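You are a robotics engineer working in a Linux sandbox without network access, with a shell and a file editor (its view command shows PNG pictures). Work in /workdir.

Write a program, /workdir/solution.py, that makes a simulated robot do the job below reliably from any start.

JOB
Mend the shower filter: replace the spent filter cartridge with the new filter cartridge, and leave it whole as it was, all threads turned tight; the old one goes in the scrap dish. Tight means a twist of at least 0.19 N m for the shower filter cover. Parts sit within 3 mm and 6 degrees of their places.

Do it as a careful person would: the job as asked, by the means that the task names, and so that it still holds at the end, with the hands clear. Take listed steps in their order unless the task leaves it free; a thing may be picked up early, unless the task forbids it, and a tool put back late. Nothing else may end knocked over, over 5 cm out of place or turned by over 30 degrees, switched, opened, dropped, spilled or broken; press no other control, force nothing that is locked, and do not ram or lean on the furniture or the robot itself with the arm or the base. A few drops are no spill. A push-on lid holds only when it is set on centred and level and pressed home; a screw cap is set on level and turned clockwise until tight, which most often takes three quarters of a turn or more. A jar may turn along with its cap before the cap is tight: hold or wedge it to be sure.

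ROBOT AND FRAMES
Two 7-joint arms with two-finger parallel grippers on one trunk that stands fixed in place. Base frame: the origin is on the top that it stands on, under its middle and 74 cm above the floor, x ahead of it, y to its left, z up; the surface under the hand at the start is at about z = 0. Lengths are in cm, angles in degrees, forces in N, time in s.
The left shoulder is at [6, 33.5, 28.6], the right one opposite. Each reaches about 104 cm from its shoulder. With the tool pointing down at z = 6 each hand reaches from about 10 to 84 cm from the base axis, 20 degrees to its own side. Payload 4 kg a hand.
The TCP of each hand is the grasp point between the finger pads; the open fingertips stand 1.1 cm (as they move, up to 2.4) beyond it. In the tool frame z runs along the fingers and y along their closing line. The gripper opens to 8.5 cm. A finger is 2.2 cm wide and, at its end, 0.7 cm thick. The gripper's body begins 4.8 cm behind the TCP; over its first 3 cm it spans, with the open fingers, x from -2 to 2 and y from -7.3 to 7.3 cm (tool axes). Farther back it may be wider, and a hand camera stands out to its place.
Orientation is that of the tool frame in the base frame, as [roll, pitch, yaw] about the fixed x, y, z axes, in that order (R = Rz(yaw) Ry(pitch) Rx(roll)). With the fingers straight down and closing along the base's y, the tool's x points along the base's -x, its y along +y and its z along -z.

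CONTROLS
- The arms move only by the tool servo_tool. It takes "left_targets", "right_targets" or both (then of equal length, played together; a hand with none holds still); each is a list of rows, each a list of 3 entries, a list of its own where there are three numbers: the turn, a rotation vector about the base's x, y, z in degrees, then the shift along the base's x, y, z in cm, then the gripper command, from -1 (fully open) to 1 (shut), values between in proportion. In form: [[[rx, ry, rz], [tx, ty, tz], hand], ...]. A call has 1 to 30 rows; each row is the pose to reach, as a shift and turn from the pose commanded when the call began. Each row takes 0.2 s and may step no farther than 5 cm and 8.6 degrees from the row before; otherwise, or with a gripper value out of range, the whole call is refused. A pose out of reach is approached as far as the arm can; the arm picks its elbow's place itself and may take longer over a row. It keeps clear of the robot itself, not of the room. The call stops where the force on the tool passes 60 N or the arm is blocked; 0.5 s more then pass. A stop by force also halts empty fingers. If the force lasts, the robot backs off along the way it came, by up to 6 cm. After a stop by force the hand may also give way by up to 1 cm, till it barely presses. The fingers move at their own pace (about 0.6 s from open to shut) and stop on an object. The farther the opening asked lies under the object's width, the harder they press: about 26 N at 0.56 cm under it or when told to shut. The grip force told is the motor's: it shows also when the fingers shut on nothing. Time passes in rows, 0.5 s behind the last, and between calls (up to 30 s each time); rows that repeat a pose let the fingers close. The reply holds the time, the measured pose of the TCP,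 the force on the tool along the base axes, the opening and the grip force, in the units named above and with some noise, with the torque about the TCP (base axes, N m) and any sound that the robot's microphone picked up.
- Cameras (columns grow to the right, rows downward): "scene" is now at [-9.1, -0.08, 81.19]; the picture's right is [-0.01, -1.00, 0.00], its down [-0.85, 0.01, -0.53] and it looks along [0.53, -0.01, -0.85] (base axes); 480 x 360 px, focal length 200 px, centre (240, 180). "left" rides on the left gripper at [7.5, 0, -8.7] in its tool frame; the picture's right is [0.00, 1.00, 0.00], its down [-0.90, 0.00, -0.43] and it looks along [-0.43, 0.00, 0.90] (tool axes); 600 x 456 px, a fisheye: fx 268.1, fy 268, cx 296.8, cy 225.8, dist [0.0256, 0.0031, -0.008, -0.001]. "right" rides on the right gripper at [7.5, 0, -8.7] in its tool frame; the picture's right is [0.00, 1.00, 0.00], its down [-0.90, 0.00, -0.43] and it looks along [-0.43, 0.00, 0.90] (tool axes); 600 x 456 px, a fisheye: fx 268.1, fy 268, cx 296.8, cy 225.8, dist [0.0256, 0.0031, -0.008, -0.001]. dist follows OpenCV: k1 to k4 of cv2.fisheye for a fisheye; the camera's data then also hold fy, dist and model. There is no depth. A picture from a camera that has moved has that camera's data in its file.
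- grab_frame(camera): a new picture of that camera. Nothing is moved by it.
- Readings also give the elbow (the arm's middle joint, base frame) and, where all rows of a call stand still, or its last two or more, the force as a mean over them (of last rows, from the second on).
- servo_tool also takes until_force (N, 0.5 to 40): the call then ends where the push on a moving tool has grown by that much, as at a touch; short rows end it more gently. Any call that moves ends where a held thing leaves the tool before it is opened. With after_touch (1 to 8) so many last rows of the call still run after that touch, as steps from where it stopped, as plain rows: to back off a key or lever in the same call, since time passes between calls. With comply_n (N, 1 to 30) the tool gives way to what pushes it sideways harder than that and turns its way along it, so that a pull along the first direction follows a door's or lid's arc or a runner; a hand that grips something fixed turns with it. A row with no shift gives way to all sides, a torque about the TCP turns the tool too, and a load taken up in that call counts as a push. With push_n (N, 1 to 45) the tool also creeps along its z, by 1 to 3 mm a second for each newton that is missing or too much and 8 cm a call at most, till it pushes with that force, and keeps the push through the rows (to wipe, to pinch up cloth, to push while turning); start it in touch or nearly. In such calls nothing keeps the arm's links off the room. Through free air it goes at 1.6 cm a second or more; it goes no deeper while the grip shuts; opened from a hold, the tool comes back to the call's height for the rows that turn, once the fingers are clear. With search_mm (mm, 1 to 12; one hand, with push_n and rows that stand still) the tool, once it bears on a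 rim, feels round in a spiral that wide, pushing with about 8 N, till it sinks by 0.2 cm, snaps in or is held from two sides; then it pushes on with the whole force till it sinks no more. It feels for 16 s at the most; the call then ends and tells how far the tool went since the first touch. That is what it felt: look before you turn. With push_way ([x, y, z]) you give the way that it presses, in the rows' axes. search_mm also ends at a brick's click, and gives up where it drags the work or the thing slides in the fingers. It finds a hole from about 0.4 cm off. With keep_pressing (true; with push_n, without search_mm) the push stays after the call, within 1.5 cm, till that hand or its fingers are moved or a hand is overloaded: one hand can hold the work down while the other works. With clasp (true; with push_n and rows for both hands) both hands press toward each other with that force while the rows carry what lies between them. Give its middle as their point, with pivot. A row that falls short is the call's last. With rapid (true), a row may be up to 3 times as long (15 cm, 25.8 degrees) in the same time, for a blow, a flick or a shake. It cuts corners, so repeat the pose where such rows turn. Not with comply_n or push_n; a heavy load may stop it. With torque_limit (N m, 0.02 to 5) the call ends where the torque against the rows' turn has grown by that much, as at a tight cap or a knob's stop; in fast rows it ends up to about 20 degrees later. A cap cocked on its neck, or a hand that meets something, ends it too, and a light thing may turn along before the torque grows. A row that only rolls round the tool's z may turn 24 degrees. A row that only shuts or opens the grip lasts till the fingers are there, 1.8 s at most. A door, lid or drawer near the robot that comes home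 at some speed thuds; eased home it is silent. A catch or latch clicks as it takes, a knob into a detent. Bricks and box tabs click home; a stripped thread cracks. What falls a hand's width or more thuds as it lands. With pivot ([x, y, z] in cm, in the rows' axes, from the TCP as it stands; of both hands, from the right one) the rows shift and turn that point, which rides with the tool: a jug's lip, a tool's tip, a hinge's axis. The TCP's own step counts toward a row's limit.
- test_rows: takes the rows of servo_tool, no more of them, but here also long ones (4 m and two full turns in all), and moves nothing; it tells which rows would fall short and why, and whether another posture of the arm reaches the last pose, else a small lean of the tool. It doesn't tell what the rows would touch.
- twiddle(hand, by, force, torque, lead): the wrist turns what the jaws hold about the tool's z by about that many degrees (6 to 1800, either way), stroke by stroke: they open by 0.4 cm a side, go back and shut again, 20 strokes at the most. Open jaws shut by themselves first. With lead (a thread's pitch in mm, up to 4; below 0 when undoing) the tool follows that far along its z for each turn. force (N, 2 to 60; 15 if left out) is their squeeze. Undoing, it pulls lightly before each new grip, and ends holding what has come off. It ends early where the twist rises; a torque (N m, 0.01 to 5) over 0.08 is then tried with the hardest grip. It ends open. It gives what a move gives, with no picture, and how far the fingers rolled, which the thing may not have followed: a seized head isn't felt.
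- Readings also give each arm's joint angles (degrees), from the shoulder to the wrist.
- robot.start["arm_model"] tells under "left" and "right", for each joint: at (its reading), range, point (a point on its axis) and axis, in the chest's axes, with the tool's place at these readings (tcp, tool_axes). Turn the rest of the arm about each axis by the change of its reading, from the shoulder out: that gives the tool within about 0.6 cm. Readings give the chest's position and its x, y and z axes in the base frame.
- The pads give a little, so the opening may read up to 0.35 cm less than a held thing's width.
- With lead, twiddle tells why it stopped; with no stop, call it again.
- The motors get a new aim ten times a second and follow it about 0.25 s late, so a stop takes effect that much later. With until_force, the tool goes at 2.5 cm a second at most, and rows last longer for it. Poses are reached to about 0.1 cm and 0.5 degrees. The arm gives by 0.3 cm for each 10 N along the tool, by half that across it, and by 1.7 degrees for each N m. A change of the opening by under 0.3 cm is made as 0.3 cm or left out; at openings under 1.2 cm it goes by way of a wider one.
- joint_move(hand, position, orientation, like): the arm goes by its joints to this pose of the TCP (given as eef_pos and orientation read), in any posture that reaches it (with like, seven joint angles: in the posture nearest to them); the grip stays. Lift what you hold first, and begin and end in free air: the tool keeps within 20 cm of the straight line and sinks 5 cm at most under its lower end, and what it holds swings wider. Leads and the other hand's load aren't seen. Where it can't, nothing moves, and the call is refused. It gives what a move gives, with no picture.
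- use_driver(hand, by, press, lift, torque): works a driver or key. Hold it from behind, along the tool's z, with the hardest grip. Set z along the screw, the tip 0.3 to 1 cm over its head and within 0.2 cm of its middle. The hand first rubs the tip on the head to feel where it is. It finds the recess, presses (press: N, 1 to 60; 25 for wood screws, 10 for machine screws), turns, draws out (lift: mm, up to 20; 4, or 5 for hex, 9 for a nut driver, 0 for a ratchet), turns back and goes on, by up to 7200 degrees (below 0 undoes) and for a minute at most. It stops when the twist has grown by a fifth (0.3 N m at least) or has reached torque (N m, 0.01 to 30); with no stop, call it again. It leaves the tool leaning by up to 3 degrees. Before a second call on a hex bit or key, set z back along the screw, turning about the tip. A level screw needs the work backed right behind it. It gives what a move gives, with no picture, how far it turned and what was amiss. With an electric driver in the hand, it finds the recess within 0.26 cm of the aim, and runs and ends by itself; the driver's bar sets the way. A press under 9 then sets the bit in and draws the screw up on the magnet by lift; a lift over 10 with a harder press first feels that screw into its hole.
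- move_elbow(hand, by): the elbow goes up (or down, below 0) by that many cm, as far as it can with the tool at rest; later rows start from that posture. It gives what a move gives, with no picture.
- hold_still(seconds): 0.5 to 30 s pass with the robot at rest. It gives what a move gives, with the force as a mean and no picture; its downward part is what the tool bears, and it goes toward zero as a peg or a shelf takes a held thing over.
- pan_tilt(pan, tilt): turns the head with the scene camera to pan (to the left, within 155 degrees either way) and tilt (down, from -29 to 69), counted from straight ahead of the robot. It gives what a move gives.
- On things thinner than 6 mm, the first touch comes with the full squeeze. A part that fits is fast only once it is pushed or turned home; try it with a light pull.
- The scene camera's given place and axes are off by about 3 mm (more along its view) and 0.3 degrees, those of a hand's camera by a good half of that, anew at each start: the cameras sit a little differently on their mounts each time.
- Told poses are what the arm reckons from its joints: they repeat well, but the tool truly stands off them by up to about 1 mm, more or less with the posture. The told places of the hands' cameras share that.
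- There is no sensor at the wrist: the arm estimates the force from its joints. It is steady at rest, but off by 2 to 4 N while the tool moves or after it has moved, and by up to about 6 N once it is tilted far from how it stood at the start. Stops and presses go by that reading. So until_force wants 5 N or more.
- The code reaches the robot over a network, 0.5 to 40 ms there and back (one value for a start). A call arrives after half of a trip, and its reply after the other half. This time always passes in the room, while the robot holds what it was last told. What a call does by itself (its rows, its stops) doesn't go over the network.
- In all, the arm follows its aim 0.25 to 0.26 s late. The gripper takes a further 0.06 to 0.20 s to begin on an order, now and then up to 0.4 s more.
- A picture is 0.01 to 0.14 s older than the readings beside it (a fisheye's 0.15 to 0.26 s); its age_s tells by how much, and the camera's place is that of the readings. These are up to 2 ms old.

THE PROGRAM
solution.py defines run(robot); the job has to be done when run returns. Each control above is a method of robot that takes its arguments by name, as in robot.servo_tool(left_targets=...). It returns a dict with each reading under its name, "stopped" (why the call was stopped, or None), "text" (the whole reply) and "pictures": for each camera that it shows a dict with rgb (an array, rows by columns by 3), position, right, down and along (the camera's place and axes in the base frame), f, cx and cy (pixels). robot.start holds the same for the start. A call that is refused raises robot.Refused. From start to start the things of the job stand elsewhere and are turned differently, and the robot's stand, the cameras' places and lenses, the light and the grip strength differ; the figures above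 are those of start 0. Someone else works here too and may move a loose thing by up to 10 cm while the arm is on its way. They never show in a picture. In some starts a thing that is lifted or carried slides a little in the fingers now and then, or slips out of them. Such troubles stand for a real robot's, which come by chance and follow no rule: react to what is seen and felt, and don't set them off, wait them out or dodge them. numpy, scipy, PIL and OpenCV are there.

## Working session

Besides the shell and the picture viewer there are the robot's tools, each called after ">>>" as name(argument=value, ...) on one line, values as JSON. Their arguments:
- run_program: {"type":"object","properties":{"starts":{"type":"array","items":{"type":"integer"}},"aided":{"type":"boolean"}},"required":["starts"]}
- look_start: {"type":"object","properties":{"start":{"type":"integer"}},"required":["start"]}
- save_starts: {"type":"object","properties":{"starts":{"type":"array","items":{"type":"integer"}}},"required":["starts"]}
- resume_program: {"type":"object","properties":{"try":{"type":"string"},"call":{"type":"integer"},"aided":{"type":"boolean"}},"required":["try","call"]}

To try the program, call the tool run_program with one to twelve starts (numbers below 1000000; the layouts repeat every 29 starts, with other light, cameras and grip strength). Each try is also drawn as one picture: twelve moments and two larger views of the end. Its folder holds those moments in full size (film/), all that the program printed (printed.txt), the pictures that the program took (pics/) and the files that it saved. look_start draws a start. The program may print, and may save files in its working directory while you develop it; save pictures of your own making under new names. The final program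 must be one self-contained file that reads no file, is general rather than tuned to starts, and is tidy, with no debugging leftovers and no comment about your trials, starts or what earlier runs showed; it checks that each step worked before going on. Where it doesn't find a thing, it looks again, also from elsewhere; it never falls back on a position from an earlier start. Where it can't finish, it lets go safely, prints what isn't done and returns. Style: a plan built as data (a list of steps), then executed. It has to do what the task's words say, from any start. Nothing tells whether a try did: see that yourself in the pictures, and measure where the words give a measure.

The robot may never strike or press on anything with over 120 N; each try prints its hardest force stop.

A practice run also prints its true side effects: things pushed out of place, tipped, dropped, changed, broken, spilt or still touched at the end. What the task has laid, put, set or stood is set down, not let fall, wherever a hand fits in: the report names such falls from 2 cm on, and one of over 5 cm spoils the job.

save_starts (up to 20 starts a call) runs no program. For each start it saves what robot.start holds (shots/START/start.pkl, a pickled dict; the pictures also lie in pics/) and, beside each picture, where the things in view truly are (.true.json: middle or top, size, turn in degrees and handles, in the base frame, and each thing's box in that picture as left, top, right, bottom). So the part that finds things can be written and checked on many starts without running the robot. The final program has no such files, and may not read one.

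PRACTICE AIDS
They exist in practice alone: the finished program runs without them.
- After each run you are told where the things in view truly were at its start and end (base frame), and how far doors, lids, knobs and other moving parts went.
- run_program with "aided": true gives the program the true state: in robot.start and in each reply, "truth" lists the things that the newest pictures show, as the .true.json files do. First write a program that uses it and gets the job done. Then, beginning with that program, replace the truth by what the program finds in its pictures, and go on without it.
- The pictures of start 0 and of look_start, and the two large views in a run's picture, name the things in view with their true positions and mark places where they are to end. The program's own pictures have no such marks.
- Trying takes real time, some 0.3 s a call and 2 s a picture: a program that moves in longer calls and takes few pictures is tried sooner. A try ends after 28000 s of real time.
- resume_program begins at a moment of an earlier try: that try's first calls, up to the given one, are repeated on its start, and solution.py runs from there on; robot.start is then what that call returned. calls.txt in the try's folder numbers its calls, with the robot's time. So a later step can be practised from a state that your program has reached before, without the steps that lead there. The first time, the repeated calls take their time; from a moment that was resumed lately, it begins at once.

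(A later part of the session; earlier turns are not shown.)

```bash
    print('  ',tag,'t',h.readings['time'],'p',h.position,'h %.0f'%h.aim[3],'F',h.read('ft_force'),'T',h.read('ft_torque'),'gap',h.gap,h.read('gripper_force'),'J',h.read('joint angles').round(),(h.readings['stopped'] or '')[:90],[l for l in h.readings['text'].split('\n') if not l.startswith(('left','right','chest','head','time','stopped'))] or '')
class Eyes:
    def __init__(s,robot):
        s.robot=robot; T.update({t['name']:t for t in robot.start['truth']})
    def look(s,h):
        rep=s.robot.grab_frame(camera=h.side); j=JOB[0]
        P=dict(rep['pictures'][h.side]); P['rgb']=cv2.imencode('.png',P['rgb'])[1].tobytes()
        tag=sys._getframe(2).f_code.co_name
        P.update(side=h.side,tag=tag,step=j.step,truth=rep['truth'],tcp=h.position,rpy=h.read('orientation'),gap=h.gap,time=h.readings['time'],held=j.held.name if j.held else None,stack=[p.name for p in j.bench.stack])
        LOG.append(P)
        for t in rep['truth']:
            o=T.get(t['name'])
            if o and 'centre' in t and norm(np.subtract(t['centre'],o['centre']))>0.45 and t['name'] not in (NAMES.get(j.held),NAMES.get(j.last)): print('   MOVED',t['name'],o['centre'],t['centre'],t['tilt'],'t',P['time'])
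            T[t['name']]=t
        if j.held:
            j.last=j.held; t=T[NAMES[j.held]]; c=h.turn.inv().apply(np.array(t['centre'])-h.position)
            if norm(c-j.in_hand.centre)>0.22: print('   SLID',j.held.name,tag,j.in_hand.centre,c,t['tilt'],'t',P['time'])
        s.h=h; return P
    def find_bench(s,job):
        g=lambda n:at_height(T[n]['centre'],0)
        return Bench(g('shower filter work board'),T['shower filter work board']['yaw'],g('shower filter base'),g('scrap dish'))
    def find_on_post(s,view,part,near,reach):
        t=T[NAMES[part] if part else 'shower filter base']
        if part and (norm((t['centre']-near)[:2])>reach or abs(t['centre'][2]-part.seat-part.height/2)>0.4 or 5<t['tilt']<175): print('   not on post',t); return None
        return Pose(np.array(T['shower filter base']['centre']),UP)
    def calibrate(s,views): return views[0][1].centre
    def find_loose(s,view,part,bench,near,reach):
        t=T[NAMES[part]]; c=np.array(t['centre'])
        if norm((c-near)[:2])>reach: return None
        a=np.radians(t['tilt'])
        if 25<t['tilt']<170: print('   LYING',t); raise RuntimeError('lying')
        return Pose(c,UP*abs(np.cos(a))-bench.sideways*np.sin(a))
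    def find_held(s,view,part,before):
        t=T[NAMES[part]]; c=s.h.turn.inv().apply(np.array(t['centre'])-s.h.position)
        return Pose(c*[1,0,1],before.axis)
    def find_dish(s,view,bench): return at_height(T['scrap dish']['centre'],0)
EOF
cat > dev/aid_run.py <<'EOF'


def run(robot):
    job=Job(robot); JOB.append(job); job.last=None
    try:
        for text,action,args in PLAN:
            for k in range(3):
                job.step=text; print('==',text,job.worker.readings['time'])
                try: action(job,*args); break
                except Trouble as e:
                    print('TROUBLE',e); show(job.worker,'w'); show(job.holder,'h')
                    if not isinstance(e,Dropped): raise
                    job.worker.opening=6; job.worker.go(job.worker.at(18),rest=8); job.look(); print('   DROP',T[NAMES[args[0]]])
                    if action in (Job.pull_off,Job.unscrew) and args[0] not in job.bench.stack: break
        print('FINAL',[(t['name'][:3]+t['name'][-4:],t['centre'],t['tilt']) for t in T.values() if 'tilt' in t])
    finally:
        pickle.dump(LOG,open('log.pkl','wb'))
EOF
cat src/a_base.py src/b_hand.py dev/aid_eyes.py src/d_room.py src/e_job.py dev/aid_run.py > solution.py; python3 -c "import solution"
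cat > dev/fake.py <<'EOF'
"""kinematics-free stand-in robot, to catch coding errors and look at the chosen spots"""
import sys,pickle,json,glob,numpy as np
from scipy.spatial.transform import Rotation as Rot
sys.path.insert(0,'/workdir')
import solution as S
def bench(s):
    T={}
    for f in glob.glob(f'/workdir/shots/{s}/pics/*.true.json'):
        for t in json.load(open(f))['things']: T[t['name']]=t
    d=pickle.load(open(f'/workdir/shots/{s}/start.pkl','rb')); d['truth']=list(T.values())
    class R: start=d
    j=S.Job(R()); g=lambda n:S.at_height(T[n]['centre'],0)
    j.bench=b=S.Bench(g('shower filter work board'),T['shower filter work board']['yaw'],g('shower filter base'),g('scrap dish'))
    b.loose[S.NEW]=S.Pose(np.array(T['new filter cartridge']['centre']),S.UP)
    side={135:1,45:0,90:1,-90:1,0:0}[round(b.direction)]
    j.worker,j.holder=j.hands[side],j.hands[1-side]
    return j
if __name__=='__main__':
  import time
  for s in range(29):
    j=bench(s); b=j.bench; uv=lambda p:(np.array([b.along,b.sideways])@(p-b.post)).round(1)
    out=[s,b.direction,'new',uv(b.loose[S.NEW].centre)]; t0=time.time()
    for p in (S.COVER,S.SEAL,S.SCREEN):
        j.worker.aim=S.stance(b.post+12*S.UP,j.worker.radial(b.post))
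        b.stack.remove(p); j.held=p; j.in_hand=S.Pose(np.array([0,0,j.grip_height(p)]),-S.UP)
        q,h=j.free_spot(); st=j.holding_stance(q,0.9,h)
        out+=[p.name[:6],uv(q),round(S.wrap(h-b.direction)),b.crowding(st[None],min(8.5,2*p.radius+2.4))[0]]
        b.loose[p]=S.upright(p,q,0.9)
    H=j.hold_stances()[0]; out+=['hold',round(S.wrap(H[3]+180)),b.crowding(H[None],8,balls=np.r_[4,5,10:17])[0]]
    g=j.best(j.grasps(S.NEW,b.loose[S.NEW]),6.6,S.NEW); out+=['newgrasp',b.crowding(g[None],6.6,S.NEW)[0],round(time.time()-t0,1)]
    print(*out)
EOF
python3 dev/fake.py
```

```text
0 135.0 new [29.6  5.1] cover [-12.5   0.6] -120 0.0 seal [10.  6.] -120 0.0 sedime [14.5 -1.2] -120 0.0 hold 135 0.0 newgrasp 0.0 0.3
1 135.0 new [21.2  0.3] cover [-12.5   0.6] -120 0.0 seal [10.  6.] -120 0.0 sedime [13.  -1.2] -135 0.4 hold 135 0.0 newgrasp 0.0 0.4
2 45.0 new [17.6 -6.6] cover [10.  6.] -105 0.0 seal [22.   0.6] -105 0.0 sedime [28.  6.] -105 0.0 hold -35 0.0 newgrasp 0.0 0.3
3 45.0 new [16.5 -4.3] cover [10.  6.] -105 0.0 seal [-11.    4.2] -90 0.0 sedime [22.   2.4] -135 0.0 hold -25 0.0 newgrasp 0.0 0.3
4 45.0 new [27.4  3.3] cover [10.  6.] -105 0.0 seal [-11.    4.2] -90 0.0 sedime [20.5 -1.2] -150 0.0 hold -25 0.0 newgrasp 0.0 0.3
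5 90.0 new [15.9  4.7] cover [-11.    4.2] -60 0.0 seal [22.  -1.2] -60 0.0 sedime [11.5 -1.2] -150 0.0 hold 70 0.0 newgrasp 0.0 0.3
6 -90.0 new [18.2  1. ] cover [-9.5  6. ] -90 0.0 seal [10.  6.] 135 0.4 sedime [26.5  0.6] 165 0.0 hold -75 3.4 newgrasp 0.0 0.4
7 135.0 new [31.1 -3. ] cover [-12.5   0.6] -120 0.0 seal [10.  6.] -120 0.0 sedime [14.5 -1.2] -120 0.0 hold 135 0.0 newgrasp 0.0 0.3
8 90.0 new [21.3 -4.5] cover [-11.    4.2] -60 0.0 seal [11.5 -1.2] -60 0.0 sedime [16.  6.] -75 0.0 hold 105 0.0 newgrasp 0.0 0.3
9 135.0 new [31.4 -6.6] cover [-12.5   0.6] -120 0.0 seal [10.  6.] -120 0.0 sedime [14.5 -1.2] -120 0.0 hold 135 0.0 newgrasp 0.0 0.3
10 -90.0 new [22.1  3. ] cover [-6.5  6. ] -75 0.0 seal [11.5  0.6] 165 0.0 sedime [29.5 -1.2] 165 0.0 hold -85 0.0 newgrasp 0.0 0.4
11 135.0 new [26.7  3.7] cover [-12.5   0.6] -120 0.0 seal [10.  6.] -120 0.0 sedime [14.5 -1.2] -120 0.0 hold 135 0.0 newgrasp 0.0 0.3
12 135.0 new [19.2 -0.9] cover [-12.5   0.6] -120 0.0 seal [10.  6.] -120 0.0 sedime [23.5  6. ] -105 0.0 hold 110 0.0 newgrasp 0.0 0.3
13 45.0 new [12.8  1.8] cover [25.   0.6] -105 0.0 seal [53.5  6. ] -120 0.0 sedime [55.  -1.2] -45 0.0 hold -35 0.0 newgrasp 0.0 0.3
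14 0.0 new [8.7 2.1] cover [-11.    4.2] -60 0.0 seal [16.  -1.2] -45 0.0 sedime [20.5  6. ] -75 0.0 hold -75 0.0 newgrasp 0.0 0.3
15 -90.0 new [ 7.6 -0.9] cover [19.   4.2] 150 0.0 seal [29.5 -1.2] 165 0.0 sedime [31.  6.] 135 1.4 hold 80 0.0 newgrasp 0.4 0.3
16 -90.0 new [12.1 -6.7] cover [-6.5  6. ] -75 0.0 seal [11.5  4.2] 150 0.0 sedime [19.   0.6] -180 0.0 hold -85 0.0 newgrasp 0.0 0.4
17 90.0 new [26.4 -3.2] cover [-11.    4.2] -75 0.0 seal [10.  6.] -90 0.0 sedime [14.5 -1.2] -75 0.0 hold 105 0.0 newgrasp 0.0 0.3
18 135.0 new [8.9 3.7] cover [-12.5   0.6] -120 0.0 seal [16.  -1.2] -60 0.0 sedime [20.5  6. ] -105 0.0 hold 80 0.4 newgrasp 0.0 0.3
19 -90.0 new [17.5  2. ] cover [29.5  0.6] 165 0.0 seal [10.  6.] 135 0.4 sedime [11.5 -1.2] -135 0.4 hold 80 0.0 newgrasp 0.0 0.3
20 90.0 new [8.4 0.1] cover [-11.    4.2] -75 0.0 seal [14.5  6. ] -105 0.0 sedime [19.  -1.2] -60 0.0 hold 105 15.4 newgrasp 0.0 0.3
21 135.0 new [15.2  0.8] cover [-12.5   0.6] -120 0.0 seal [22.  6.] -120 0.0 sedime [26.5 -1.2] -120 0.0 hold 85 0.0 newgrasp 0.0 0.3
22 0.0 new [10.9 -4. ] cover [17.5  6. ] -75 0.0 seal [28.   0.6] -75 0.0 sedime [-11.    2.4] -45 0.0 hold -85 1.4 newgrasp 0.0 0.3
23 0.0 new [11.   3.3] cover [22.  -1.2] -75 0.0 seal [-11.    2.4] -60 0.0 sedime [31.  6.] -75 0.4 hold -55 0.4 newgrasp 0.0 0.3
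24 135.0 new [11.9 -4.1] cover [-12.5   0.6] -120 0.0 seal [10.  6.] -120 0.0 sedime [19.   0.6] -120 0.0 hold 150 7.4 newgrasp 0.0 0.3
25 0.0 new [16.7  3.9] cover [29.5  2.4] -75 0.0 seal [11.5 -1.2] -135 0.0 sedime [-11.    2.4] -45 0.0 hold -35 0.0 newgrasp 0.0 0.4
26 45.0 new [19.5 -3.3] cover [10.  6.] -105 0.0 seal [-11.    4.2] -90 0.0 sedime [23.5  4.2] -105 0.0 hold -25 0.0 newgrasp 0.0 0.4
27 -90.0 new [27.4 -3.2] cover [-6.5  6. ] -75 0.0 seal [11.5  0.6] 165 0.0 sedime [20.5  2.4] 165 0.0 hold -85 0.0 newgrasp 0.0 0.4
28 0.0 new [31.6  2. ] cover [13.  6.] -75 0.0 seal [23.5 -1.2] -15 0.0 sedime [-11.    2.4] -45 0.0 hold -35 0.4 newgrasp 0.0 0.3
```

```bash
cd /workdir && ls && ls src dev && cat src/a_base.py src/b_hand.py
```

```text
dev
lay2.py
layouts.py
lg.py
mont.py
pics
runs
shots
solution.py
src
start0
v
dev:
a1.py
a2.py
a3.py
a4.py
a5.py
a6.py
aid_eyes.py
aid_run.py
e1.py
e2.py
e3.py
fake.py
hand0.py
lib0.py

src:
a_base.py
b_hand.py
d_room.py
e_job.py
"""Replace the cartridge of the shower filter.

One hand, the worker, moves the parts. The other, the holder, keeps the loose
base down while a part is pulled off its post. Lengths are in cm, angles in
degrees and forces in N, in the robot's base frame unless said otherwise.
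"""
from dataclasses import dataclass

import cv2
import numpy as np
from scipy.optimize import least_squares
from scipy.spatial.transform import Rotation

UP = np.array([0.0, 0.0, 1.0])

BOARD_LENGTH, BOARD_WIDTH, BOARD_TOP = 84.0, 14.0, 0.9
NEST_TOP, FLANGE_RADIUS, POST_TOP = 1.8, 2.9, 8.7
DISH_FLOOR, DISH_RIM = 1.3, 3.4
LEAFLET_FOOT, LEAFLET_HALF_WIDTH, LEAFLET_TOP = 8.5, 37.0, 27.0
THREAD_ANGLE, THREAD_RISE = 1080.0, 0.6


@dataclass(frozen=True)
class Part:
    """A round part: seat is the height of its foot in the filter, bite that of
    the fingertips above its foot when it is gripped."""
    name: str
    radius: float
    height: float
    seat: float
    bite: float


COVER = Part("cover", 2.9, 8.2, 2.7, 2.7)
SEAL = Part("seal", 1.5, 0.9, 7.6, 0.15)
SCREEN = Part("sediment screen", 1.9, 0.9, 6.7, 0.15)
SPENT = Part("spent cartridge", 2.1, 4.0, 2.7, 1.3)
NEW = Part("new cartridge", 2.1, 4.0, 2.7, 1.3)


@dataclass
class Pose:
    """The middle of a part and the direction from its foot to its top."""
    centre: np.ndarray
    axis: np.ndarray

    @property
    def tilt(self):
        return np.degrees(np.arccos(min(1.0, abs(self.axis[2]))))


class Trouble(Exception):
    """A step did not work."""


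class Dropped(Trouble):
    """The part has left the fingers."""


def wrap(angle):
    return (angle + 180.0) % 360.0 - 180.0


def norm(vector):
    return np.linalg.norm(vector, axis=-1)


def unit(vector):
    return vector / np.maximum(norm(vector), 1e-9)[..., None]


def level(angle):
    """The horizontal unit vector at this bearing."""
    angle = np.radians(angle)
    return np.stack([np.cos(angle), np.sin(angle), 0 * angle], -1)


def bearing(vector):
    return np.degrees(np.arctan2(vector[..., 1], vector[..., 0]))


def at_height(point, z):
    return np.array([point[0], point[1], z], float)


def upright(part, point, foot):
    return Pose(at_height(point, foot + part.height / 2), UP)


def across(axis):
    """Two unit vectors at right angles to the axis and to each other."""
    first = unit(np.cross(axis, [0.6, 0.7, 0.39]))
    return first, np.cross(axis, first)


def rim_points(part, pose):
    """Points round both ends of a part."""
    first, second = across(pose.axis)
    circle = level(np.arange(0, 360, 30.0))[:, :2] @ np.array([first, second]) * part.radius
    return np.vstack([pose.centre + circle + end * part.height / 2 * pose.axis for end in (-1, 1)])


# ---------------------------------------------------------------- the hands

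def stance(position, heading, lean=(0.0, 0.0)):
    """A tool pose: the TCP, the bearing of the camera's side with the fingers
    down (not wrapped, so it also tells how the wrist is wound), and a lean
    about the base's x and y."""
    return np.array([*position, heading, *lean[:2]], float)


def turn_of(stances):
    zero = np.zeros_like(stances[..., 3])
    lean = Rotation.from_rotvec(np.stack([stances[..., 4], stances[..., 5], zero], -1), degrees=True)
    return lean * Rotation.from_euler("xz", np.stack([zero + 180, stances[..., 3]], -1), degrees=True)


def lean_to(direction, angle):
    """The lean that tips the wrist toward a horizontal direction."""
    return angle * np.cross(UP, direction)


def tip_reach(gap):
    """How far the fingertips stand beyond the TCP."""
    return 1.1 + 5.715 * (np.sqrt(1 - (gap / 11.43 - 0.103) ** 2) - 0.768)


def hand_outline(gap):
    """Balls (x, y, z, radius; tool frame) round the hand, its camera and the camera's view."""
    tip, side = tip_reach(gap), gap / 2
    finger = np.array([(0.7, side + 0.4, tip - 0.4, 0.4), (-0.7, side + 0.4, tip - 0.4, 0.4),
                       (0, side + 0.8, tip - 2.4, 1.2), (0, side + 1.8, tip - 4.6, 1.7),
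                       (0, 5.3, -6.6, 2.0), (0, 2.0, -6.8, 2.0)])
    body = [(0, 0, -12, 4.2), (0, 0, -18, 5), (0, 0, -24, 5), (0, 0, -31, 5),
            (7.5, 0, -10, 2.5), (4.5, 0, -4.5, 0.8)]
    return np.vstack([finger, finger * [1, -1, 1, 1], body])


class Hand:
    """One arm. It keeps the stance last commanded, since rows count from that."""
    WRIST = 31.0

    def __init__(self, robot, side, readings):
        self.robot, self.side, self.readings = robot, side, readings
        model = robot.start["arm_model"][side]
        self.shoulder = np.add(robot.start["chest position"], model["point"][1])
        self.opening = self.gap
        self.aim = stance(self.position, self.radial(self.position) + self.read("joint angles")[6])
        self.sync()

    def read(self, name):
        return np.array(self.readings[f"{self.side}_{name}"], float)

    @property
    def position(self):
        return self.read("eef_pos")

    @property
    def turn(self):
        return Rotation.from_euler("xyz", self.read("orientation"), degrees=True)

    @property
    def gap(self):
        return float(self.read("finger_gap"))

    def radial(self, point):
        return bearing(point - self.shoulder)

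    def sync(self):
        """Take the measured pose as the commanded one."""
        back = -self.turn.apply(UP)
        lean = lean_to(unit(back * [1, 1, 0]), np.degrees(np.arccos(min(1.0, back[2]))))
        ahead = (Rotation.from_rotvec(-lean, degrees=True) * self.turn).apply([1, 0, 0])
        self.aim = stance(self.position, self.aim[3] + wrap(bearing(ahead) - self.aim[3]), lean)

    def rows(self, stances):
        turns = (turn_of(stances) * turn_of(self.aim).inv()).as_rotvec(degrees=True)
        grip = float(np.clip(1 - self.opening / 4.25, -1, 1))
        return [[turn.tolist(), (q[:3] - self.aim[:3]).tolist(), grip] for turn, q in zip(turns, stances)]

    def line(self, corners, step, spin):
        """Stances at even steps from the present aim through the corners."""
        corners = np.vstack([self.aim, corners])
        change = np.diff(corners, axis=0)
        effort = np.maximum(norm(change[:, :3]) / step, (abs(change[:, 3]) + norm(change[:, 4:])) / spin)
        marks = np.r_[0, np.cumsum(effort + 1e-6)]
        stops = np.linspace(0, marks[-1], int(np.ceil(marks[-1])) + 1)[1:]
        return np.stack([np.interp(stops, marks, column) for column in corners.T], -1)

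    def go(self, corners, step=4.0, spin=8.0, rest=1, pressing=False, **options):
        """Move through the stances; False if the hand was stopped or fell short."""
        path = self.line(corners, step, spin)
        path = np.vstack([path] + [path[-1]] * rest)
        for part in np.array_split(path, -(-len(path) // 30)):
            reply = self.robot.servo_tool(**{f"{self.side}_targets": self.rows(part)}, **options)
            self.readings.update(reply)
            before, self.aim = self.aim, part[-1].copy()
            lag = norm(self.position - self.aim[:3])
            twist = np.degrees((self.turn * turn_of(self.aim).inv()).magnitude())
            if reply["stopped"] or (not pressing and (lag > 0.7 or twist > 5)):
                if abs(self.aim[3] - before[3]) > 90:
                    self.aim[3] = self.radial(self.position) + self.read("joint angles")[6]
                self.sync()
                return False
        return True

    def reach(self, corners, **options):
        if not self.go(corners, **options):
            raise Trouble(f"the {self.side} hand did not get where it was sent")

    def shifted(self, shift, roll=0.0):
        return self.aim + stance(shift, roll)

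    def at(self, z):
        return np.r_[self.aim[:2], z, self.aim[3:]]

    def settle(self, target, **options):
        """Reach the stance and take out what friction leaves of the error."""
        self.reach(target, **options)
        for _ in range(2):
            error = target[:3] - self.position
            if norm(error[:2]) < 0.05 and abs(error[2]) < 0.08:
                return
            self.reach(self.shifted(0.8 * error))

    def grip(self, opening):
        self.opening = opening
        self.go(self.aim, rest=0, pressing=True)

    def feel_down(self, lowest, expected):
        """Sink until something bears the hand; False if nothing does. A stop
        above the expected height is tried again, as the force reading drifts."""
        for _ in range(6):
            if self.go(self.at(lowest), step=0.35, rest=0, until_force=5):
                return False
            touch = self.position[2]
            if touch < expected + 0.25:
                return True
            self.go(self.at(touch - 0.4), pressing=True)
            if self.position[2] > touch - 0.13:
                self.go(self.at(touch), pressing=True)
                return True
        return True

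    def can_reach(self, corners):
        rows = self.rows(self.line(corners, 15.0, 45.0))
        reply = self.robot.test_rows(**{f"{self.side}_targets": rows})
        return "fall short" not in reply["text"]

    def strain(self, stances):
        """A cost that grows as stances near the limits of the arm's reach and the wrist's roll."""
        wrist = stances[..., :3] - self.WRIST * turn_of(stances).apply(UP)
        span = norm(wrist - self.shoulder)
        roll = abs(stances[..., 3] - self.radial(wrist))
        return np.maximum(0, 29 - span) + np.maximum(0, span - 68.5) + np.maximum(0, roll - 135) / 10

    def unwound(self, heading, point):
        """The heading that points the same way with the wrist wound least."""
        radial = self.radial(point)
        return radial + wrap(heading - radial)

    def lean_for(self, position):
        """The least lean with which the hand reaches a position from above."""
        outward = unit((position - self.shoulder) * [1, 1, 0])
        for angle in sorted(np.arange(-30.0, 31.0), key=abs):
            wrist = position + self.WRIST * (np.sin(np.radians(angle)) * outward + np.cos(np.radians(angle)) * UP)
            if 27.5 < norm(wrist - self.shoulder) < 70.5:
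                return lean_to(outward, angle)
        return np.zeros(3)
```

```bash
cd /workdir && cat src/d_room.py src/e_job.py
```

```text
# ---------------------------------------------------------------- the bench

class Bench:
    """Where the things are, and how much room they leave for a hand."""

    def __init__(self, middle, direction, post, dish):
        self.middle, self.direction = middle, direction
        self.along, self.sideways = level(direction), level(direction + 90)
        self.post, self.dish = post, dish
        self.stack = [SPENT, SCREEN, SEAL, COVER]
        self.loose = {}

    def on_board(self, points, margin=0.0):
        offset = points - self.middle
        return ((abs(offset @ self.along) < BOARD_LENGTH / 2 + margin)
                & (abs(offset @ self.sideways) < BOARD_WIDTH / 2 + margin))

    def floor(self, point):
        """The height of what a part at this place stands on."""
        offset = point - self.dish
        if abs(offset @ self.along) < 5.2 and abs(offset @ self.sideways) < 4.2:
            return DISH_FLOOR
        return BOARD_TOP if self.on_board(point) else 0.0

    def obstacles(self, ignore):
        """Upright cylinders (middle, radius, top) round the things."""
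        top = COVER.seat + COVER.height if COVER in self.stack else POST_TOP
        things = [(self.post, 5.2, NEST_TOP), (self.post, FLANGE_RADIUS, 3.5),
                  (self.post, max([0.6] + [part.radius for part in self.stack]), top)]
        things += [(self.dish + side * self.along, 5.2, DISH_RIM) for side in (-1.2, 1.2)]
        for part, pose in self.loose.items():
            if part is not ignore:
                points = rim_points(part, pose)
                things.append((pose.centre, norm((points - pose.centre)[:, :2]).max(), points[:, 2].max()))
        return things

    def headroom(self, stances, balls, margin, ignore=None):
        """How far each stance could sink before one of the balls (tool frame),
        widened by the margin, meets something."""
        points = stances[:, None, :3] + np.einsum("nij,kj->nki", turn_of(stances).as_matrix(), balls[:, :3])
        reach = balls[:, 3] + margin
        offset = points - self.middle
        leaflet = np.clip(2 * (offset @ self.sideways + reach - LEAFLET_FOOT), 0, LEAFLET_TOP)
        ground = np.maximum(leaflet * (abs(offset @ self.along) < LEAFLET_HALF_WIDTH + reach),
                            BOARD_TOP * self.on_board(points, reach))
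        for middle, radius, top in self.obstacles(ignore):
            ground = np.maximum(ground, top * (norm((points - middle)[..., :2]) < radius + reach))
        return (points[..., 2] - balls[:, 3] - ground).min(axis=1)

    def crowding(self, stances, gap, ignore=None, balls=slice(None)):
        """A cost that grows as the hand comes near things."""
        outline = hand_outline(gap)[balls]
        return sum(weight * (self.headroom(stances, outline, margin, ignore) < 0)
                   for margin, weight in ((0.0, 8), (0.6, 4), (1.3, 2), (2.0, 1), (3.0, 0.4)))


# ---------------------------------------------------------------- the job

class Job:
    HIGH = 36.0
    HOLD_LEAN = 65.0
    STROKE = 285.0

    def __init__(self, robot):
        self.robot = robot
        readings = dict(robot.start)
        self.hands = [Hand(robot, side, readings) for side in ("left", "right")]
        self.worker, self.holder = self.hands
        self.eyes = Eyes(robot)
        self.bench = None
        self.held = None
        self.in_hand = None

    # ---- moving about

    def look(self):
        return self.eyes.look(self.worker)

    def check_grip(self):
        if self.held and self.worker.gap < 2 * self.held.radius - 0.6:
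            part, self.held = self.held, None
            self.bench.loose[part] = upright(part, self.worker.position, self.bench.floor(self.worker.position))
            raise Dropped(f"the {part.name} slipped out of the fingers")

    def carry(self, corners, **options):
        """Move the worker, minding what it holds."""
        arrived = self.worker.go(corners, **options)
        self.check_grip()
        if not arrived:
            raise Trouble("the working hand did not get where it was sent")

    def travel(self, target, rest=1):
        """Take the worker to a stance, no higher than the things on the way demand."""
        hand = self.worker
        balls = hand_outline(hand.gap if self.held else max(hand.gap, hand.opening))
        if self.held:
            points = rim_points(self.held, self.in_hand)
            balls = np.vstack([balls, np.c_[points, np.full(len(points), 0.5)]])
        path = np.vstack([hand.aim, hand.line(target, 1.5, 10.0)])
        needed = path[:, 2] - self.bench.headroom(path, balls, 2.0) + 1.8
        needed = np.maximum(needed, min(hand.aim[2], target[2]))
        path[:, 2] = np.minimum(np.maximum.accumulate(needed), np.maximum.accumulate(needed[::-1])[::-1])
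        path[:, 2] = np.maximum(path[:, 2], np.linspace(hand.aim[2], target[2], len(path)) if not self.held else 0)
        self.carry(np.vstack([path, target]), step=2.5 if self.held else 4.0, rest=rest)

    def best(self, stances, gap, ignore=None):
        """Of the stances, the one with most room that is least strained."""
        hand = self.worker
        cost = (self.bench.crowding(stances, gap, ignore) + 3 * hand.strain(stances)
                + abs(stances[:, 3] - hand.aim[3]) / 400)
        return stances[np.argmin(cost)]

    def headings(self, point):
        return self.worker.unwound(self.bench.direction + np.arange(0, 360, 15.0), point)

    def above(self, point, z, heading=None):
        hand, position = self.worker, at_height(point, z)
        if heading is None:
            heading = hand.aim[3] + hand.radial(position) - hand.radial(hand.aim[:3])
            heading = np.clip(heading, hand.radial(position) - 135, hand.radial(position) + 135)
        return stance(position, heading, hand.lean_for(position))

    def stand_by(self, hand):
        """Lift a hand and move it out to its own side."""
        place = np.array([30.0, np.sign(hand.shoulder[1]) * 58.0, self.HIGH + 2])
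        wound = np.clip(hand.read("joint angles")[6], -135, 135)
        hand.reach([hand.at(max(hand.aim[2], self.HIGH)), stance(place, hand.radial(place) + wound)], rest=0)

    def raise_elbow(self, hand):
        hand.readings.update(self.robot.move_elbow(hand=hand.side, by=20))

    # ---- finding things

    def survey(self):
        self.bench = self.eyes.find_bench(self)
        bench = self.bench

        def awkwardness(hand):
            post, dish = (norm((point - hand.shoulder)[:2]) for point in (bench.post, bench.dish))
            return 3 * max(0, 33 - post) + 3 * max(0, post - 62) + max(0, 26 - dish) + max(0, dish - 66) + post / 50

        self.worker, self.holder = sorted(self.hands, key=awkwardness)
        hand = self.worker
        self.stand_by(self.holder)
        hand.opening = 8.5
        hand.reach(hand.at(self.HIGH), rest=0)
        hand.reach(stance(hand.aim[:3], hand.radial(hand.aim[:3])), spin=23, rest=0)
        self.raise_elbow(hand)
        hand.reach(self.above(bench.post, self.HIGH), rest=0)
        self.calibrate()
        self.find(NEW)

    def calibrate(self):
        """Look at the cover from several sides, to learn where it is and how the camera sits."""
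        hand, bench = self.worker, self.bench
        radial, views = hand.radial(bench.post), []
        for z, roll, back in ((24, 0, 3), (15, 0, 7), (14.5, 0, 0), (14.5, 120, 0), (14.5, -120, 0)):
            target = self.above(bench.post - back * level(radial), z, radial + roll)
            hand.reach(target, spin=23 if roll else 8, rest=2)
            view = self.look()
            pose = self.eyes.find_on_post(view, COVER, bench.post, 1.0 if views else 5.0)
            if pose:
                views.append((view, pose))
                bench.post = at_height(pose.centre, 0)
        if len(views) < 3:
            raise Trouble("the cover was not found")
        bench.post = at_height(self.eyes.calibrate(views), 0)

    def find(self, part):
        """Look for a loose part from high up: where it was, then all along the bench."""
        bench = self.bench
        guess = bench.loose[part].centre if part in bench.loose else (bench.post + bench.dish) / 2
        for place in (guess, bench.post, bench.middle, bench.dish):
            self.travel(self.above(place, 22.0), rest=2)
            pose = self.eyes.find_loose(self.look(), part, bench, guess, 40.0)
            if pose:
                bench.loose[part] = pose
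                return
        raise Trouble(f"the {part.name} was not found")

    def see_post(self, view):
        """Update the post's place from whatever is topmost on it."""
        top = self.bench.stack[-1] if self.bench.stack else None
        pose = self.eyes.find_on_post(view, top, self.bench.post, 1.0)
        if pose is None:
            raise Trouble(f"the {top.name if top else 'post'} is not where it should be")
        self.bench.post = at_height(pose.centre, 0)

    def see_held(self, view):
        self.check_grip()
        self.in_hand = self.eyes.find_held(view, self.held, self.in_hand) or self.in_hand

    # ---- taking and leaving parts

    def close_on(self, part, pose):
        hand = self.worker
        hand.grip(0.0)
        if abs(hand.gap - 2 * part.radius + 0.08) > 0.3:
            hand.grip(min(8.5, 2 * part.radius + 2))
            hand.go(hand.shifted(4 * UP))
            raise Trouble(f"the fingers did not close on the {part.name}")
        back = hand.turn.inv()
        self.held = part
        self.in_hand = Pose(back.apply(pose.centre - hand.position) * [1, 0, 1], unit(back.apply(pose.axis) * [1, 0, 1]))

    def let_go(self):
        self.worker.grip(min(8.5, 2 * self.held.radius + 1.5))
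        self.held = None

    @staticmethod
    def grip_height(part):
        """Of the TCP over the middle of an upright part."""
        return part.bite + tip_reach(2 * part.radius) - part.height / 2

    def grasps(self, part, pose):
        """Stances in which the fingers can take a part by its round side."""
        toward = unit(pose.axis * [1, 1, 0])
        lean = lean_to(toward, pose.tilt) if pose.tilt > 3 else self.worker.lean_for(pose.centre + 2 * UP)
        position = pose.centre + self.grip_height(part) * pose.axis
        return np.array([stance(position, heading, lean) for heading in self.headings(position)])

    def pick_up(self, part):
        """Take a loose part, looking again on the way down."""
        hand, bench = self.worker, self.bench
        hand.opening = min(8.5, 2 * part.radius + 2.4)
        for _ in range(6):
            pose = bench.loose[part]
            grasp = self.best(self.grasps(part, pose), hand.opening, part)
            back = -turn_of(grasp).apply(UP)
            self.travel(grasp + stance((part.height - part.bite + 3.0) * back, 0), rest=2)
            seen = self.eyes.find_loose(self.look(), part, bench, pose.centre, 2.5)
            if seen is None:
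                self.find(part)
                continue
            bench.loose[part] = seen
            if norm(seen.centre - pose.centre) < 0.7:
                break
        else:
            raise Trouble(f"the {part.name} could not be found for sure")
        grasps = self.grasps(part, seen)
        grasp = grasps[np.argmin(abs(grasps[:, 3] - grasp[3]))]
        hand.reach(grasp + stance(1.0 * back, 0), step=1.5, rest=0)
        hand.settle(grasp, step=0.5)
        self.close_on(part, seen)
        del bench.loose[part]
        self.carry(hand.shifted(2.5 * UP), step=1.5, rest=2)
        self.see_held(self.look())

    def holding_stance(self, point, foot, heading):
        """The stance that holds the part upright with its foot at this height."""
        pitch = np.degrees(np.arctan2(self.in_hand.axis[0], -self.in_hand.axis[2]))
        centre = upright(self.held, point, foot).centre
        lean = lean_to(level(heading), -pitch) if abs(pitch) > 2.5 else self.worker.lean_for(centre + 2 * UP)
        pose = stance(centre, heading, lean)
        return pose - stance(turn_of(pose).apply(self.in_hand.centre), 0)

    def set_down(self, point, heading):
        """Stand the held part at a place, let go and see that it stands there."""
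        hand, part, bench = self.worker, self.held, self.bench
        floor = bench.floor(point)
        target = self.holding_stance(point, floor, heading)
        self.travel(target + stance(2.5 * UP, 0))
        touched = hand.feel_down(target[2] - 1.5, target[2])
        self.check_grip()
        if not touched or hand.position[2] > target[2] + 2.2:
            self.carry(hand.shifted(2.5 * UP))
            raise Trouble(f"the {part.name} found no footing")
        self.let_go()
        bench.loose[part] = upright(part, point, floor)
        back = -hand.turn.apply(UP)
        hand.reach(hand.shifted((part.height - part.bite + 3.0) * back), rest=2)
        seen = self.eyes.find_loose(self.look(), part, bench, bench.loose[part].centre, 3.0)
        if seen is None:
            self.find(part)
        else:
            bench.loose[part] = seen

    def free_spot(self):
        """The best place and heading for putting the held part aside."""
        bench, hand, part = self.bench, self.worker, self.held
        spots = np.array([bench.middle + u * bench.along + v * bench.sideways
                          for u in np.arange(-38, 38.1, 1.5) for v in (-3.6, -1.8, 0, 1.8, 3.6)])
        wanted = [(bench.post, 11.5, 2), (bench.dish, 11.5, 2), (np.zeros(3), 20, 3), (self.holder.shoulder, 22, 3)]
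        wanted += [(pose.centre, 12 if COVER in (part, other) else 8, 1) for other, pose in bench.loose.items()]
        cost = norm(spots - hand.aim[:3]) / 15
        for point, distance, weight in wanted:
            cost += weight * np.maximum(0, distance - norm((spots - point)[:, :2])) ** 1.5
        span = norm((spots - hand.shoulder)[:, :2])
        cost += 3 * np.maximum(0, 28.5 - span) + 3 * np.maximum(0, span - 68)
        if part is COVER and bench.stack:
            side = level(self.hold_stances()[0, 3] + 180)
            offset = spots - bench.post
            cost += 2 * (offset @ side > 0) * np.maximum(0, 12 - abs(np.cross(offset, side)[:, 2]))
        choices = []
        for index in np.argsort(cost)[:25]:
            headings = self.headings(spots[index])
            stances = np.array([self.holding_stance(spots[index], BOARD_TOP, heading) for heading in headings])
            room = (bench.crowding(stances, min(8.5, 2 * part.radius + 2.4)) + 3 * hand.strain(stances)
                    + abs(headings - hand.aim[3]) / 400)
            choices.append((cost[index] + room.min(), index, headings[np.argmin(room)]))
        _, index, heading = min(choices)
        return spots[index], heading

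    def put_aside(self, part):
        if self.held is part:
            self.set_down(*self.free_spot())
        else:
            self.find(part)

    def discard(self, part):
        bench = self.bench
        if self.held is not part:
            self.find(part)
            if bench.floor(bench.loose[part].centre) == DISH_FLOOR:
                return
            self.pick_up(part)
        stances = np.array([self.holding_stance(bench.dish, 4.0, heading) for heading in self.headings(bench.dish)])
        target = self.best(stances, 6.0)
        for _ in range(3):
            self.travel(self.holding_stance(bench.dish - 6 * level(target[3]), 8.0, target[3]), rest=2)
            seen = self.eyes.find_dish(self.look(), bench)
            if seen is not None:
                bench.dish = seen
                break
        self.set_down(bench.dish, target[3])
        if bench.floor(bench.loose[part].centre) != DISH_FLOOR:
            raise Trouble(f"the {part.name} is not in the dish")

    # ---- the cover's thread

    def stroke(self, angle, lift=0.0, **options):
        """Wind the open hand back, grip the cover and turn it along its thread."""
        hand = self.worker
        start = hand.radial(hand.aim[:3]) - angle / 2
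        hand.reach(stance(hand.aim[:3], start), spin=23, rest=0)
        hand.grip(0.0)
        rise = angle * THREAD_RISE / THREAD_ANGLE + lift
        return hand.go(hand.shifted(rise * UP, angle), spin=23, rest=0, pressing=True, **options)

    def unscrew(self, part):
        hand, bench = self.worker, self.bench
        pose = upright(part, bench.post, part.seat)
        hand.opening = 8.5
        hand.settle(stance(pose.centre + self.grip_height(part) * UP, hand.aim[3]), step=1.5)
        for last in (False, False, False, True):
            self.stroke(self.STROKE, 0.3 * last)
            if not last:
                hand.grip(7.0)
        self.close_on(part, Pose(hand.position - self.grip_height(part) * UP, UP))
        bench.stack.remove(part)
        self.lift_off()
        self.carry(hand.shifted(-6 * level(hand.aim[3])), step=2, rest=2)
        view = self.look()
        self.see_held(view)
        self.see_post(view)

    def lift_off(self):
        foot = self.worker.aim[2] - self.in_hand.centre[2] - self.held.height / 2
        self.carry(self.worker.shifted((POST_TOP + 2.2 - foot) * UP), step=1.5, rest=2)

    def tighten(self, part):
        hand = self.worker
        for k in range(5):
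            self.stroke(-self.STROKE)
            show(hand, 'tighten')
            hand.grip(7.0)
            show(hand, '   open')
            self.look()
        hand.grip(8.5)
        hand.reach(hand.at(15.0), rest=2)
        self.see_post(self.look())

    # ---- pulling parts off the post

    def hold_stances(self):
        """Stances in which the holder can take the base by its flange, best first."""
        hand, bench = self.holder, self.bench
        stances = []
        for angle in np.arange(0, 360, 5.0):
            side = level(angle)
            heading = hand.unwound(angle + 180, bench.post + 29 * side)
            stances.append(stance(at_height(bench.post + 0.7 * side, 3.9), heading, lean_to(side, self.HOLD_LEAN)))
        stances = np.array(stances)
        side = level(stances[:, 3] + 180)
        wrist = stances[:, :3] - hand.WRIST * turn_of(stances).apply(UP)
        span = norm(wrist - hand.shoulder)
        drawn_back = stances + np.c_[8 * side + 3.7 * UP, np.zeros((len(side), 3))]
        body = np.r_[4, 5, 10:17]
        cost = (bench.crowding(stances, 8.0, balls=body) + bench.crowding(drawn_back, 8.0, balls=body)
                + np.maximum(0, 33 - span) + np.maximum(0, span - 63) + np.maximum(0, 26 - norm(wrist[:, :2]))
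                + np.maximum(0, 32 - norm(wrist - self.worker.shoulder))
                + abs(stances[:, 3] - hand.radial(wrist)) / 100
                + np.maximum(0, abs(self.worker.unwound(stances[:, 3], bench.post)
                                    - self.worker.radial(bench.post)) - 150) / 10)
        return stances[np.argsort(cost)]

    def hold_base(self, target):
        hand = self.holder
        back = -turn_of(target).apply(UP)
        near = target + stance(8 * back, 0)
        hand.opening = 8.0
        hand.reach(np.r_[near[:2], self.HIGH, near[3:]], rest=0)
        self.raise_elbow(hand)
        hand.reach(near, rest=0)
        hand.settle(target, step=1.5)
        hand.grip(0.0)
        show(hand, 'hold')
        if abs(hand.gap - 2 * FLANGE_RADIUS) > 0.35:
            raise Trouble("the holding hand did not get the base")

    def release_base(self, target):
        hand = self.holder
        hand.go(target, pressing=True, rest=0)
        hand.grip(8.0)
        hand.reach(target + stance(-8 * turn_of(target).apply(UP), 0), rest=0)
        self.stand_by(hand)

    def pull(self, distance, rest_height):
        """Draw the gripped part upward while the holder bears down on the base."""
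        steps = int(np.ceil(distance / 0.8))
        for _ in range(steps):
            self.carry(self.worker.shifted(distance / steps * UP), step=0.4, rest=0, pressing=True)
            lifted = self.holder.position[2] - rest_height
            print('   pull', self.worker.position, self.worker.read('ft_force'), 'holder', round(lifted, 2), self.holder.read('ft_force'))
            if lifted > 0.15:
                self.holder.go(self.holder.at(max(self.holder.aim[2] - lifted - 0.2, rest_height - 2.2)), pressing=True)

    def pull_off(self, part):
        hand, bench = self.worker, self.bench
        heading = hand.unwound(self.hold_stances()[0, 3], bench.post)
        hand.opening = 2 * part.radius + 1.8
        self.travel(self.above(bench.post, 14.0, heading), rest=2)
        self.see_post(self.look())
        hold = self.hold_stances()[0]
        hand.reach(self.above(bench.post, 20.0, hand.unwound(hold[3], bench.post)), rest=0)
        try:
            self.hold_base(hold)
            rest_height = self.holder.position[2]
            self.holder.go(self.holder.shifted(-0.9 * UP), step=0.3, pressing=True)
            hand.reach(hand.at(13.5), rest=2)
            self.see_post(self.look())
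            pose = upright(part, bench.post, part.seat)
            z = pose.centre[2] + self.grip_height(part)
            shallow = max(0.0, 7.6 - z)
            hand.settle(stance(at_height(bench.post, z + shallow), hand.aim[3]), step=1.0)
            self.close_on(part, pose)
            if shallow:
                self.pull(2.0, rest_height)
                self.let_go()
                pose.centre[2] = hand.position[2] - self.in_hand.centre[2]
                hand.reach(hand.at(pose.centre[2] + self.grip_height(part)), step=1.0)
                self.close_on(part, pose)
            self.pull(POST_TOP + 0.8 - (pose.centre[2] - part.height / 2), rest_height)
            bench.stack.remove(part)
            self.lift_off()
            self.see_held(self.look())
        finally:
            self.release_base(hold)

    # ---- putting parts on the post

    def fit(self, part):
        hand, bench = self.worker, self.bench
        if self.held is not part:
            self.pick_up(part)
        stances = np.array([self.holding_stance(bench.post, part.seat, h) for h in self.headings(bench.post)])
        stances[:, 2] = np.maximum(stances[:, 2], 12.0)
        heading = self.best(stances, 7.0)[3]
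        self.travel(self.holding_stance(bench.post - 5 * level(heading), POST_TOP + 2.3, heading), rest=2)
        view = self.look()
        self.see_held(view)
        self.see_post(view)
        self.carry(self.holding_stance(bench.post, POST_TOP + 2.0, heading), step=2, rest=2)
        self.see_held(self.look())
        hand.settle(self.holding_stance(bench.post, POST_TOP + 0.6, heading), step=1.0)
        self.look()
        seated = self.holding_stance(bench.post, part.seat + THREAD_RISE * (part is COVER), heading)[2]
        touched = hand.feel_down(seated - 0.3, seated)
        self.check_grip()
        show(hand, 'fit %s touched %s short %.2f' % (part.name, touched, hand.position[2] - seated))
        self.look()
        if part in (NEW, SEAL):
            for _ in range(14):
                if hand.position[2] < seated + 0.12 or hand.position[2] - hand.aim[2] > 1.5:
                    break
                hand.go(hand.at(max(hand.aim[2] - 0.7, min(seated - 0.5, hand.aim[2] - 0.3))), step=0.35, rest=0, pressing=True)
                print('   push', round(hand.position[2] - seated, 2), round(hand.position[2] - hand.aim[2], 2), hand.read('ft_force'))
            hand.go(hand.at(hand.position[2]), pressing=True, rest=0)
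        if part is COVER:
            hand.go(hand.shifted(-0.03 * UP, -20), pressing=True, rest=0)
        self.let_go()
        bench.stack.append(part)
        if part is not COVER:
            hand.reach(hand.at(13.5), rest=2)
            self.see_post(self.look())
            self.press_home(part)

    def press_home(self, part):
        hand = self.worker
        hand.opening = 2.0
        level_top = part.seat + part.height + tip_reach(2.0)
        hand.settle(stance(at_height(self.bench.post, POST_TOP + tip_reach(2.0) + 0.8), hand.aim[3]))
        hand.feel_down(level_top - 0.5, level_top)
        print('   home touch', round(hand.position[2] - level_top, 2))
        hand.go(hand.at(level_top - 1.2), step=0.3, pressing=True)
        print('   home', round(hand.position[2] - level_top, 2), hand.read('ft_force'))
        hand.go(hand.at(level_top + 0.2), pressing=True, rest=0)
        hand.reach(hand.at(13.5), rest=2)
        self.look()

    def withdraw(self):
        self.worker.reach(self.worker.at(26.0), rest=2)
        self.look()


PLAN = [
    ("find the filter, the new cartridge and the dish", Job.survey, ()),
    ("unscrew the cover", Job.unscrew, (COVER,)),
    ("put the cover aside", Job.put_aside, (COVER,)),
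    ("pull the seal off", Job.pull_off, (SEAL,)),
    ("put the seal aside", Job.put_aside, (SEAL,)),
    ("take the screen off", Job.pull_off, (SCREEN,)),
    ("put the screen aside", Job.put_aside, (SCREEN,)),
    ("pull the spent cartridge off", Job.pull_off, (SPENT,)),
    ("lay the spent cartridge in the dish", Job.discard, (SPENT,)),
    ("fit the new cartridge", Job.fit, (NEW,)),
    ("put the screen back", Job.fit, (SCREEN,)),
    ("put the seal back", Job.fit, (SEAL,)),
    ("set the cover on", Job.fit, (COVER,)),
    ("screw the cover tight", Job.tighten, (COVER,)),
    ("take the hands away", Job.withdraw, ()),
]
```

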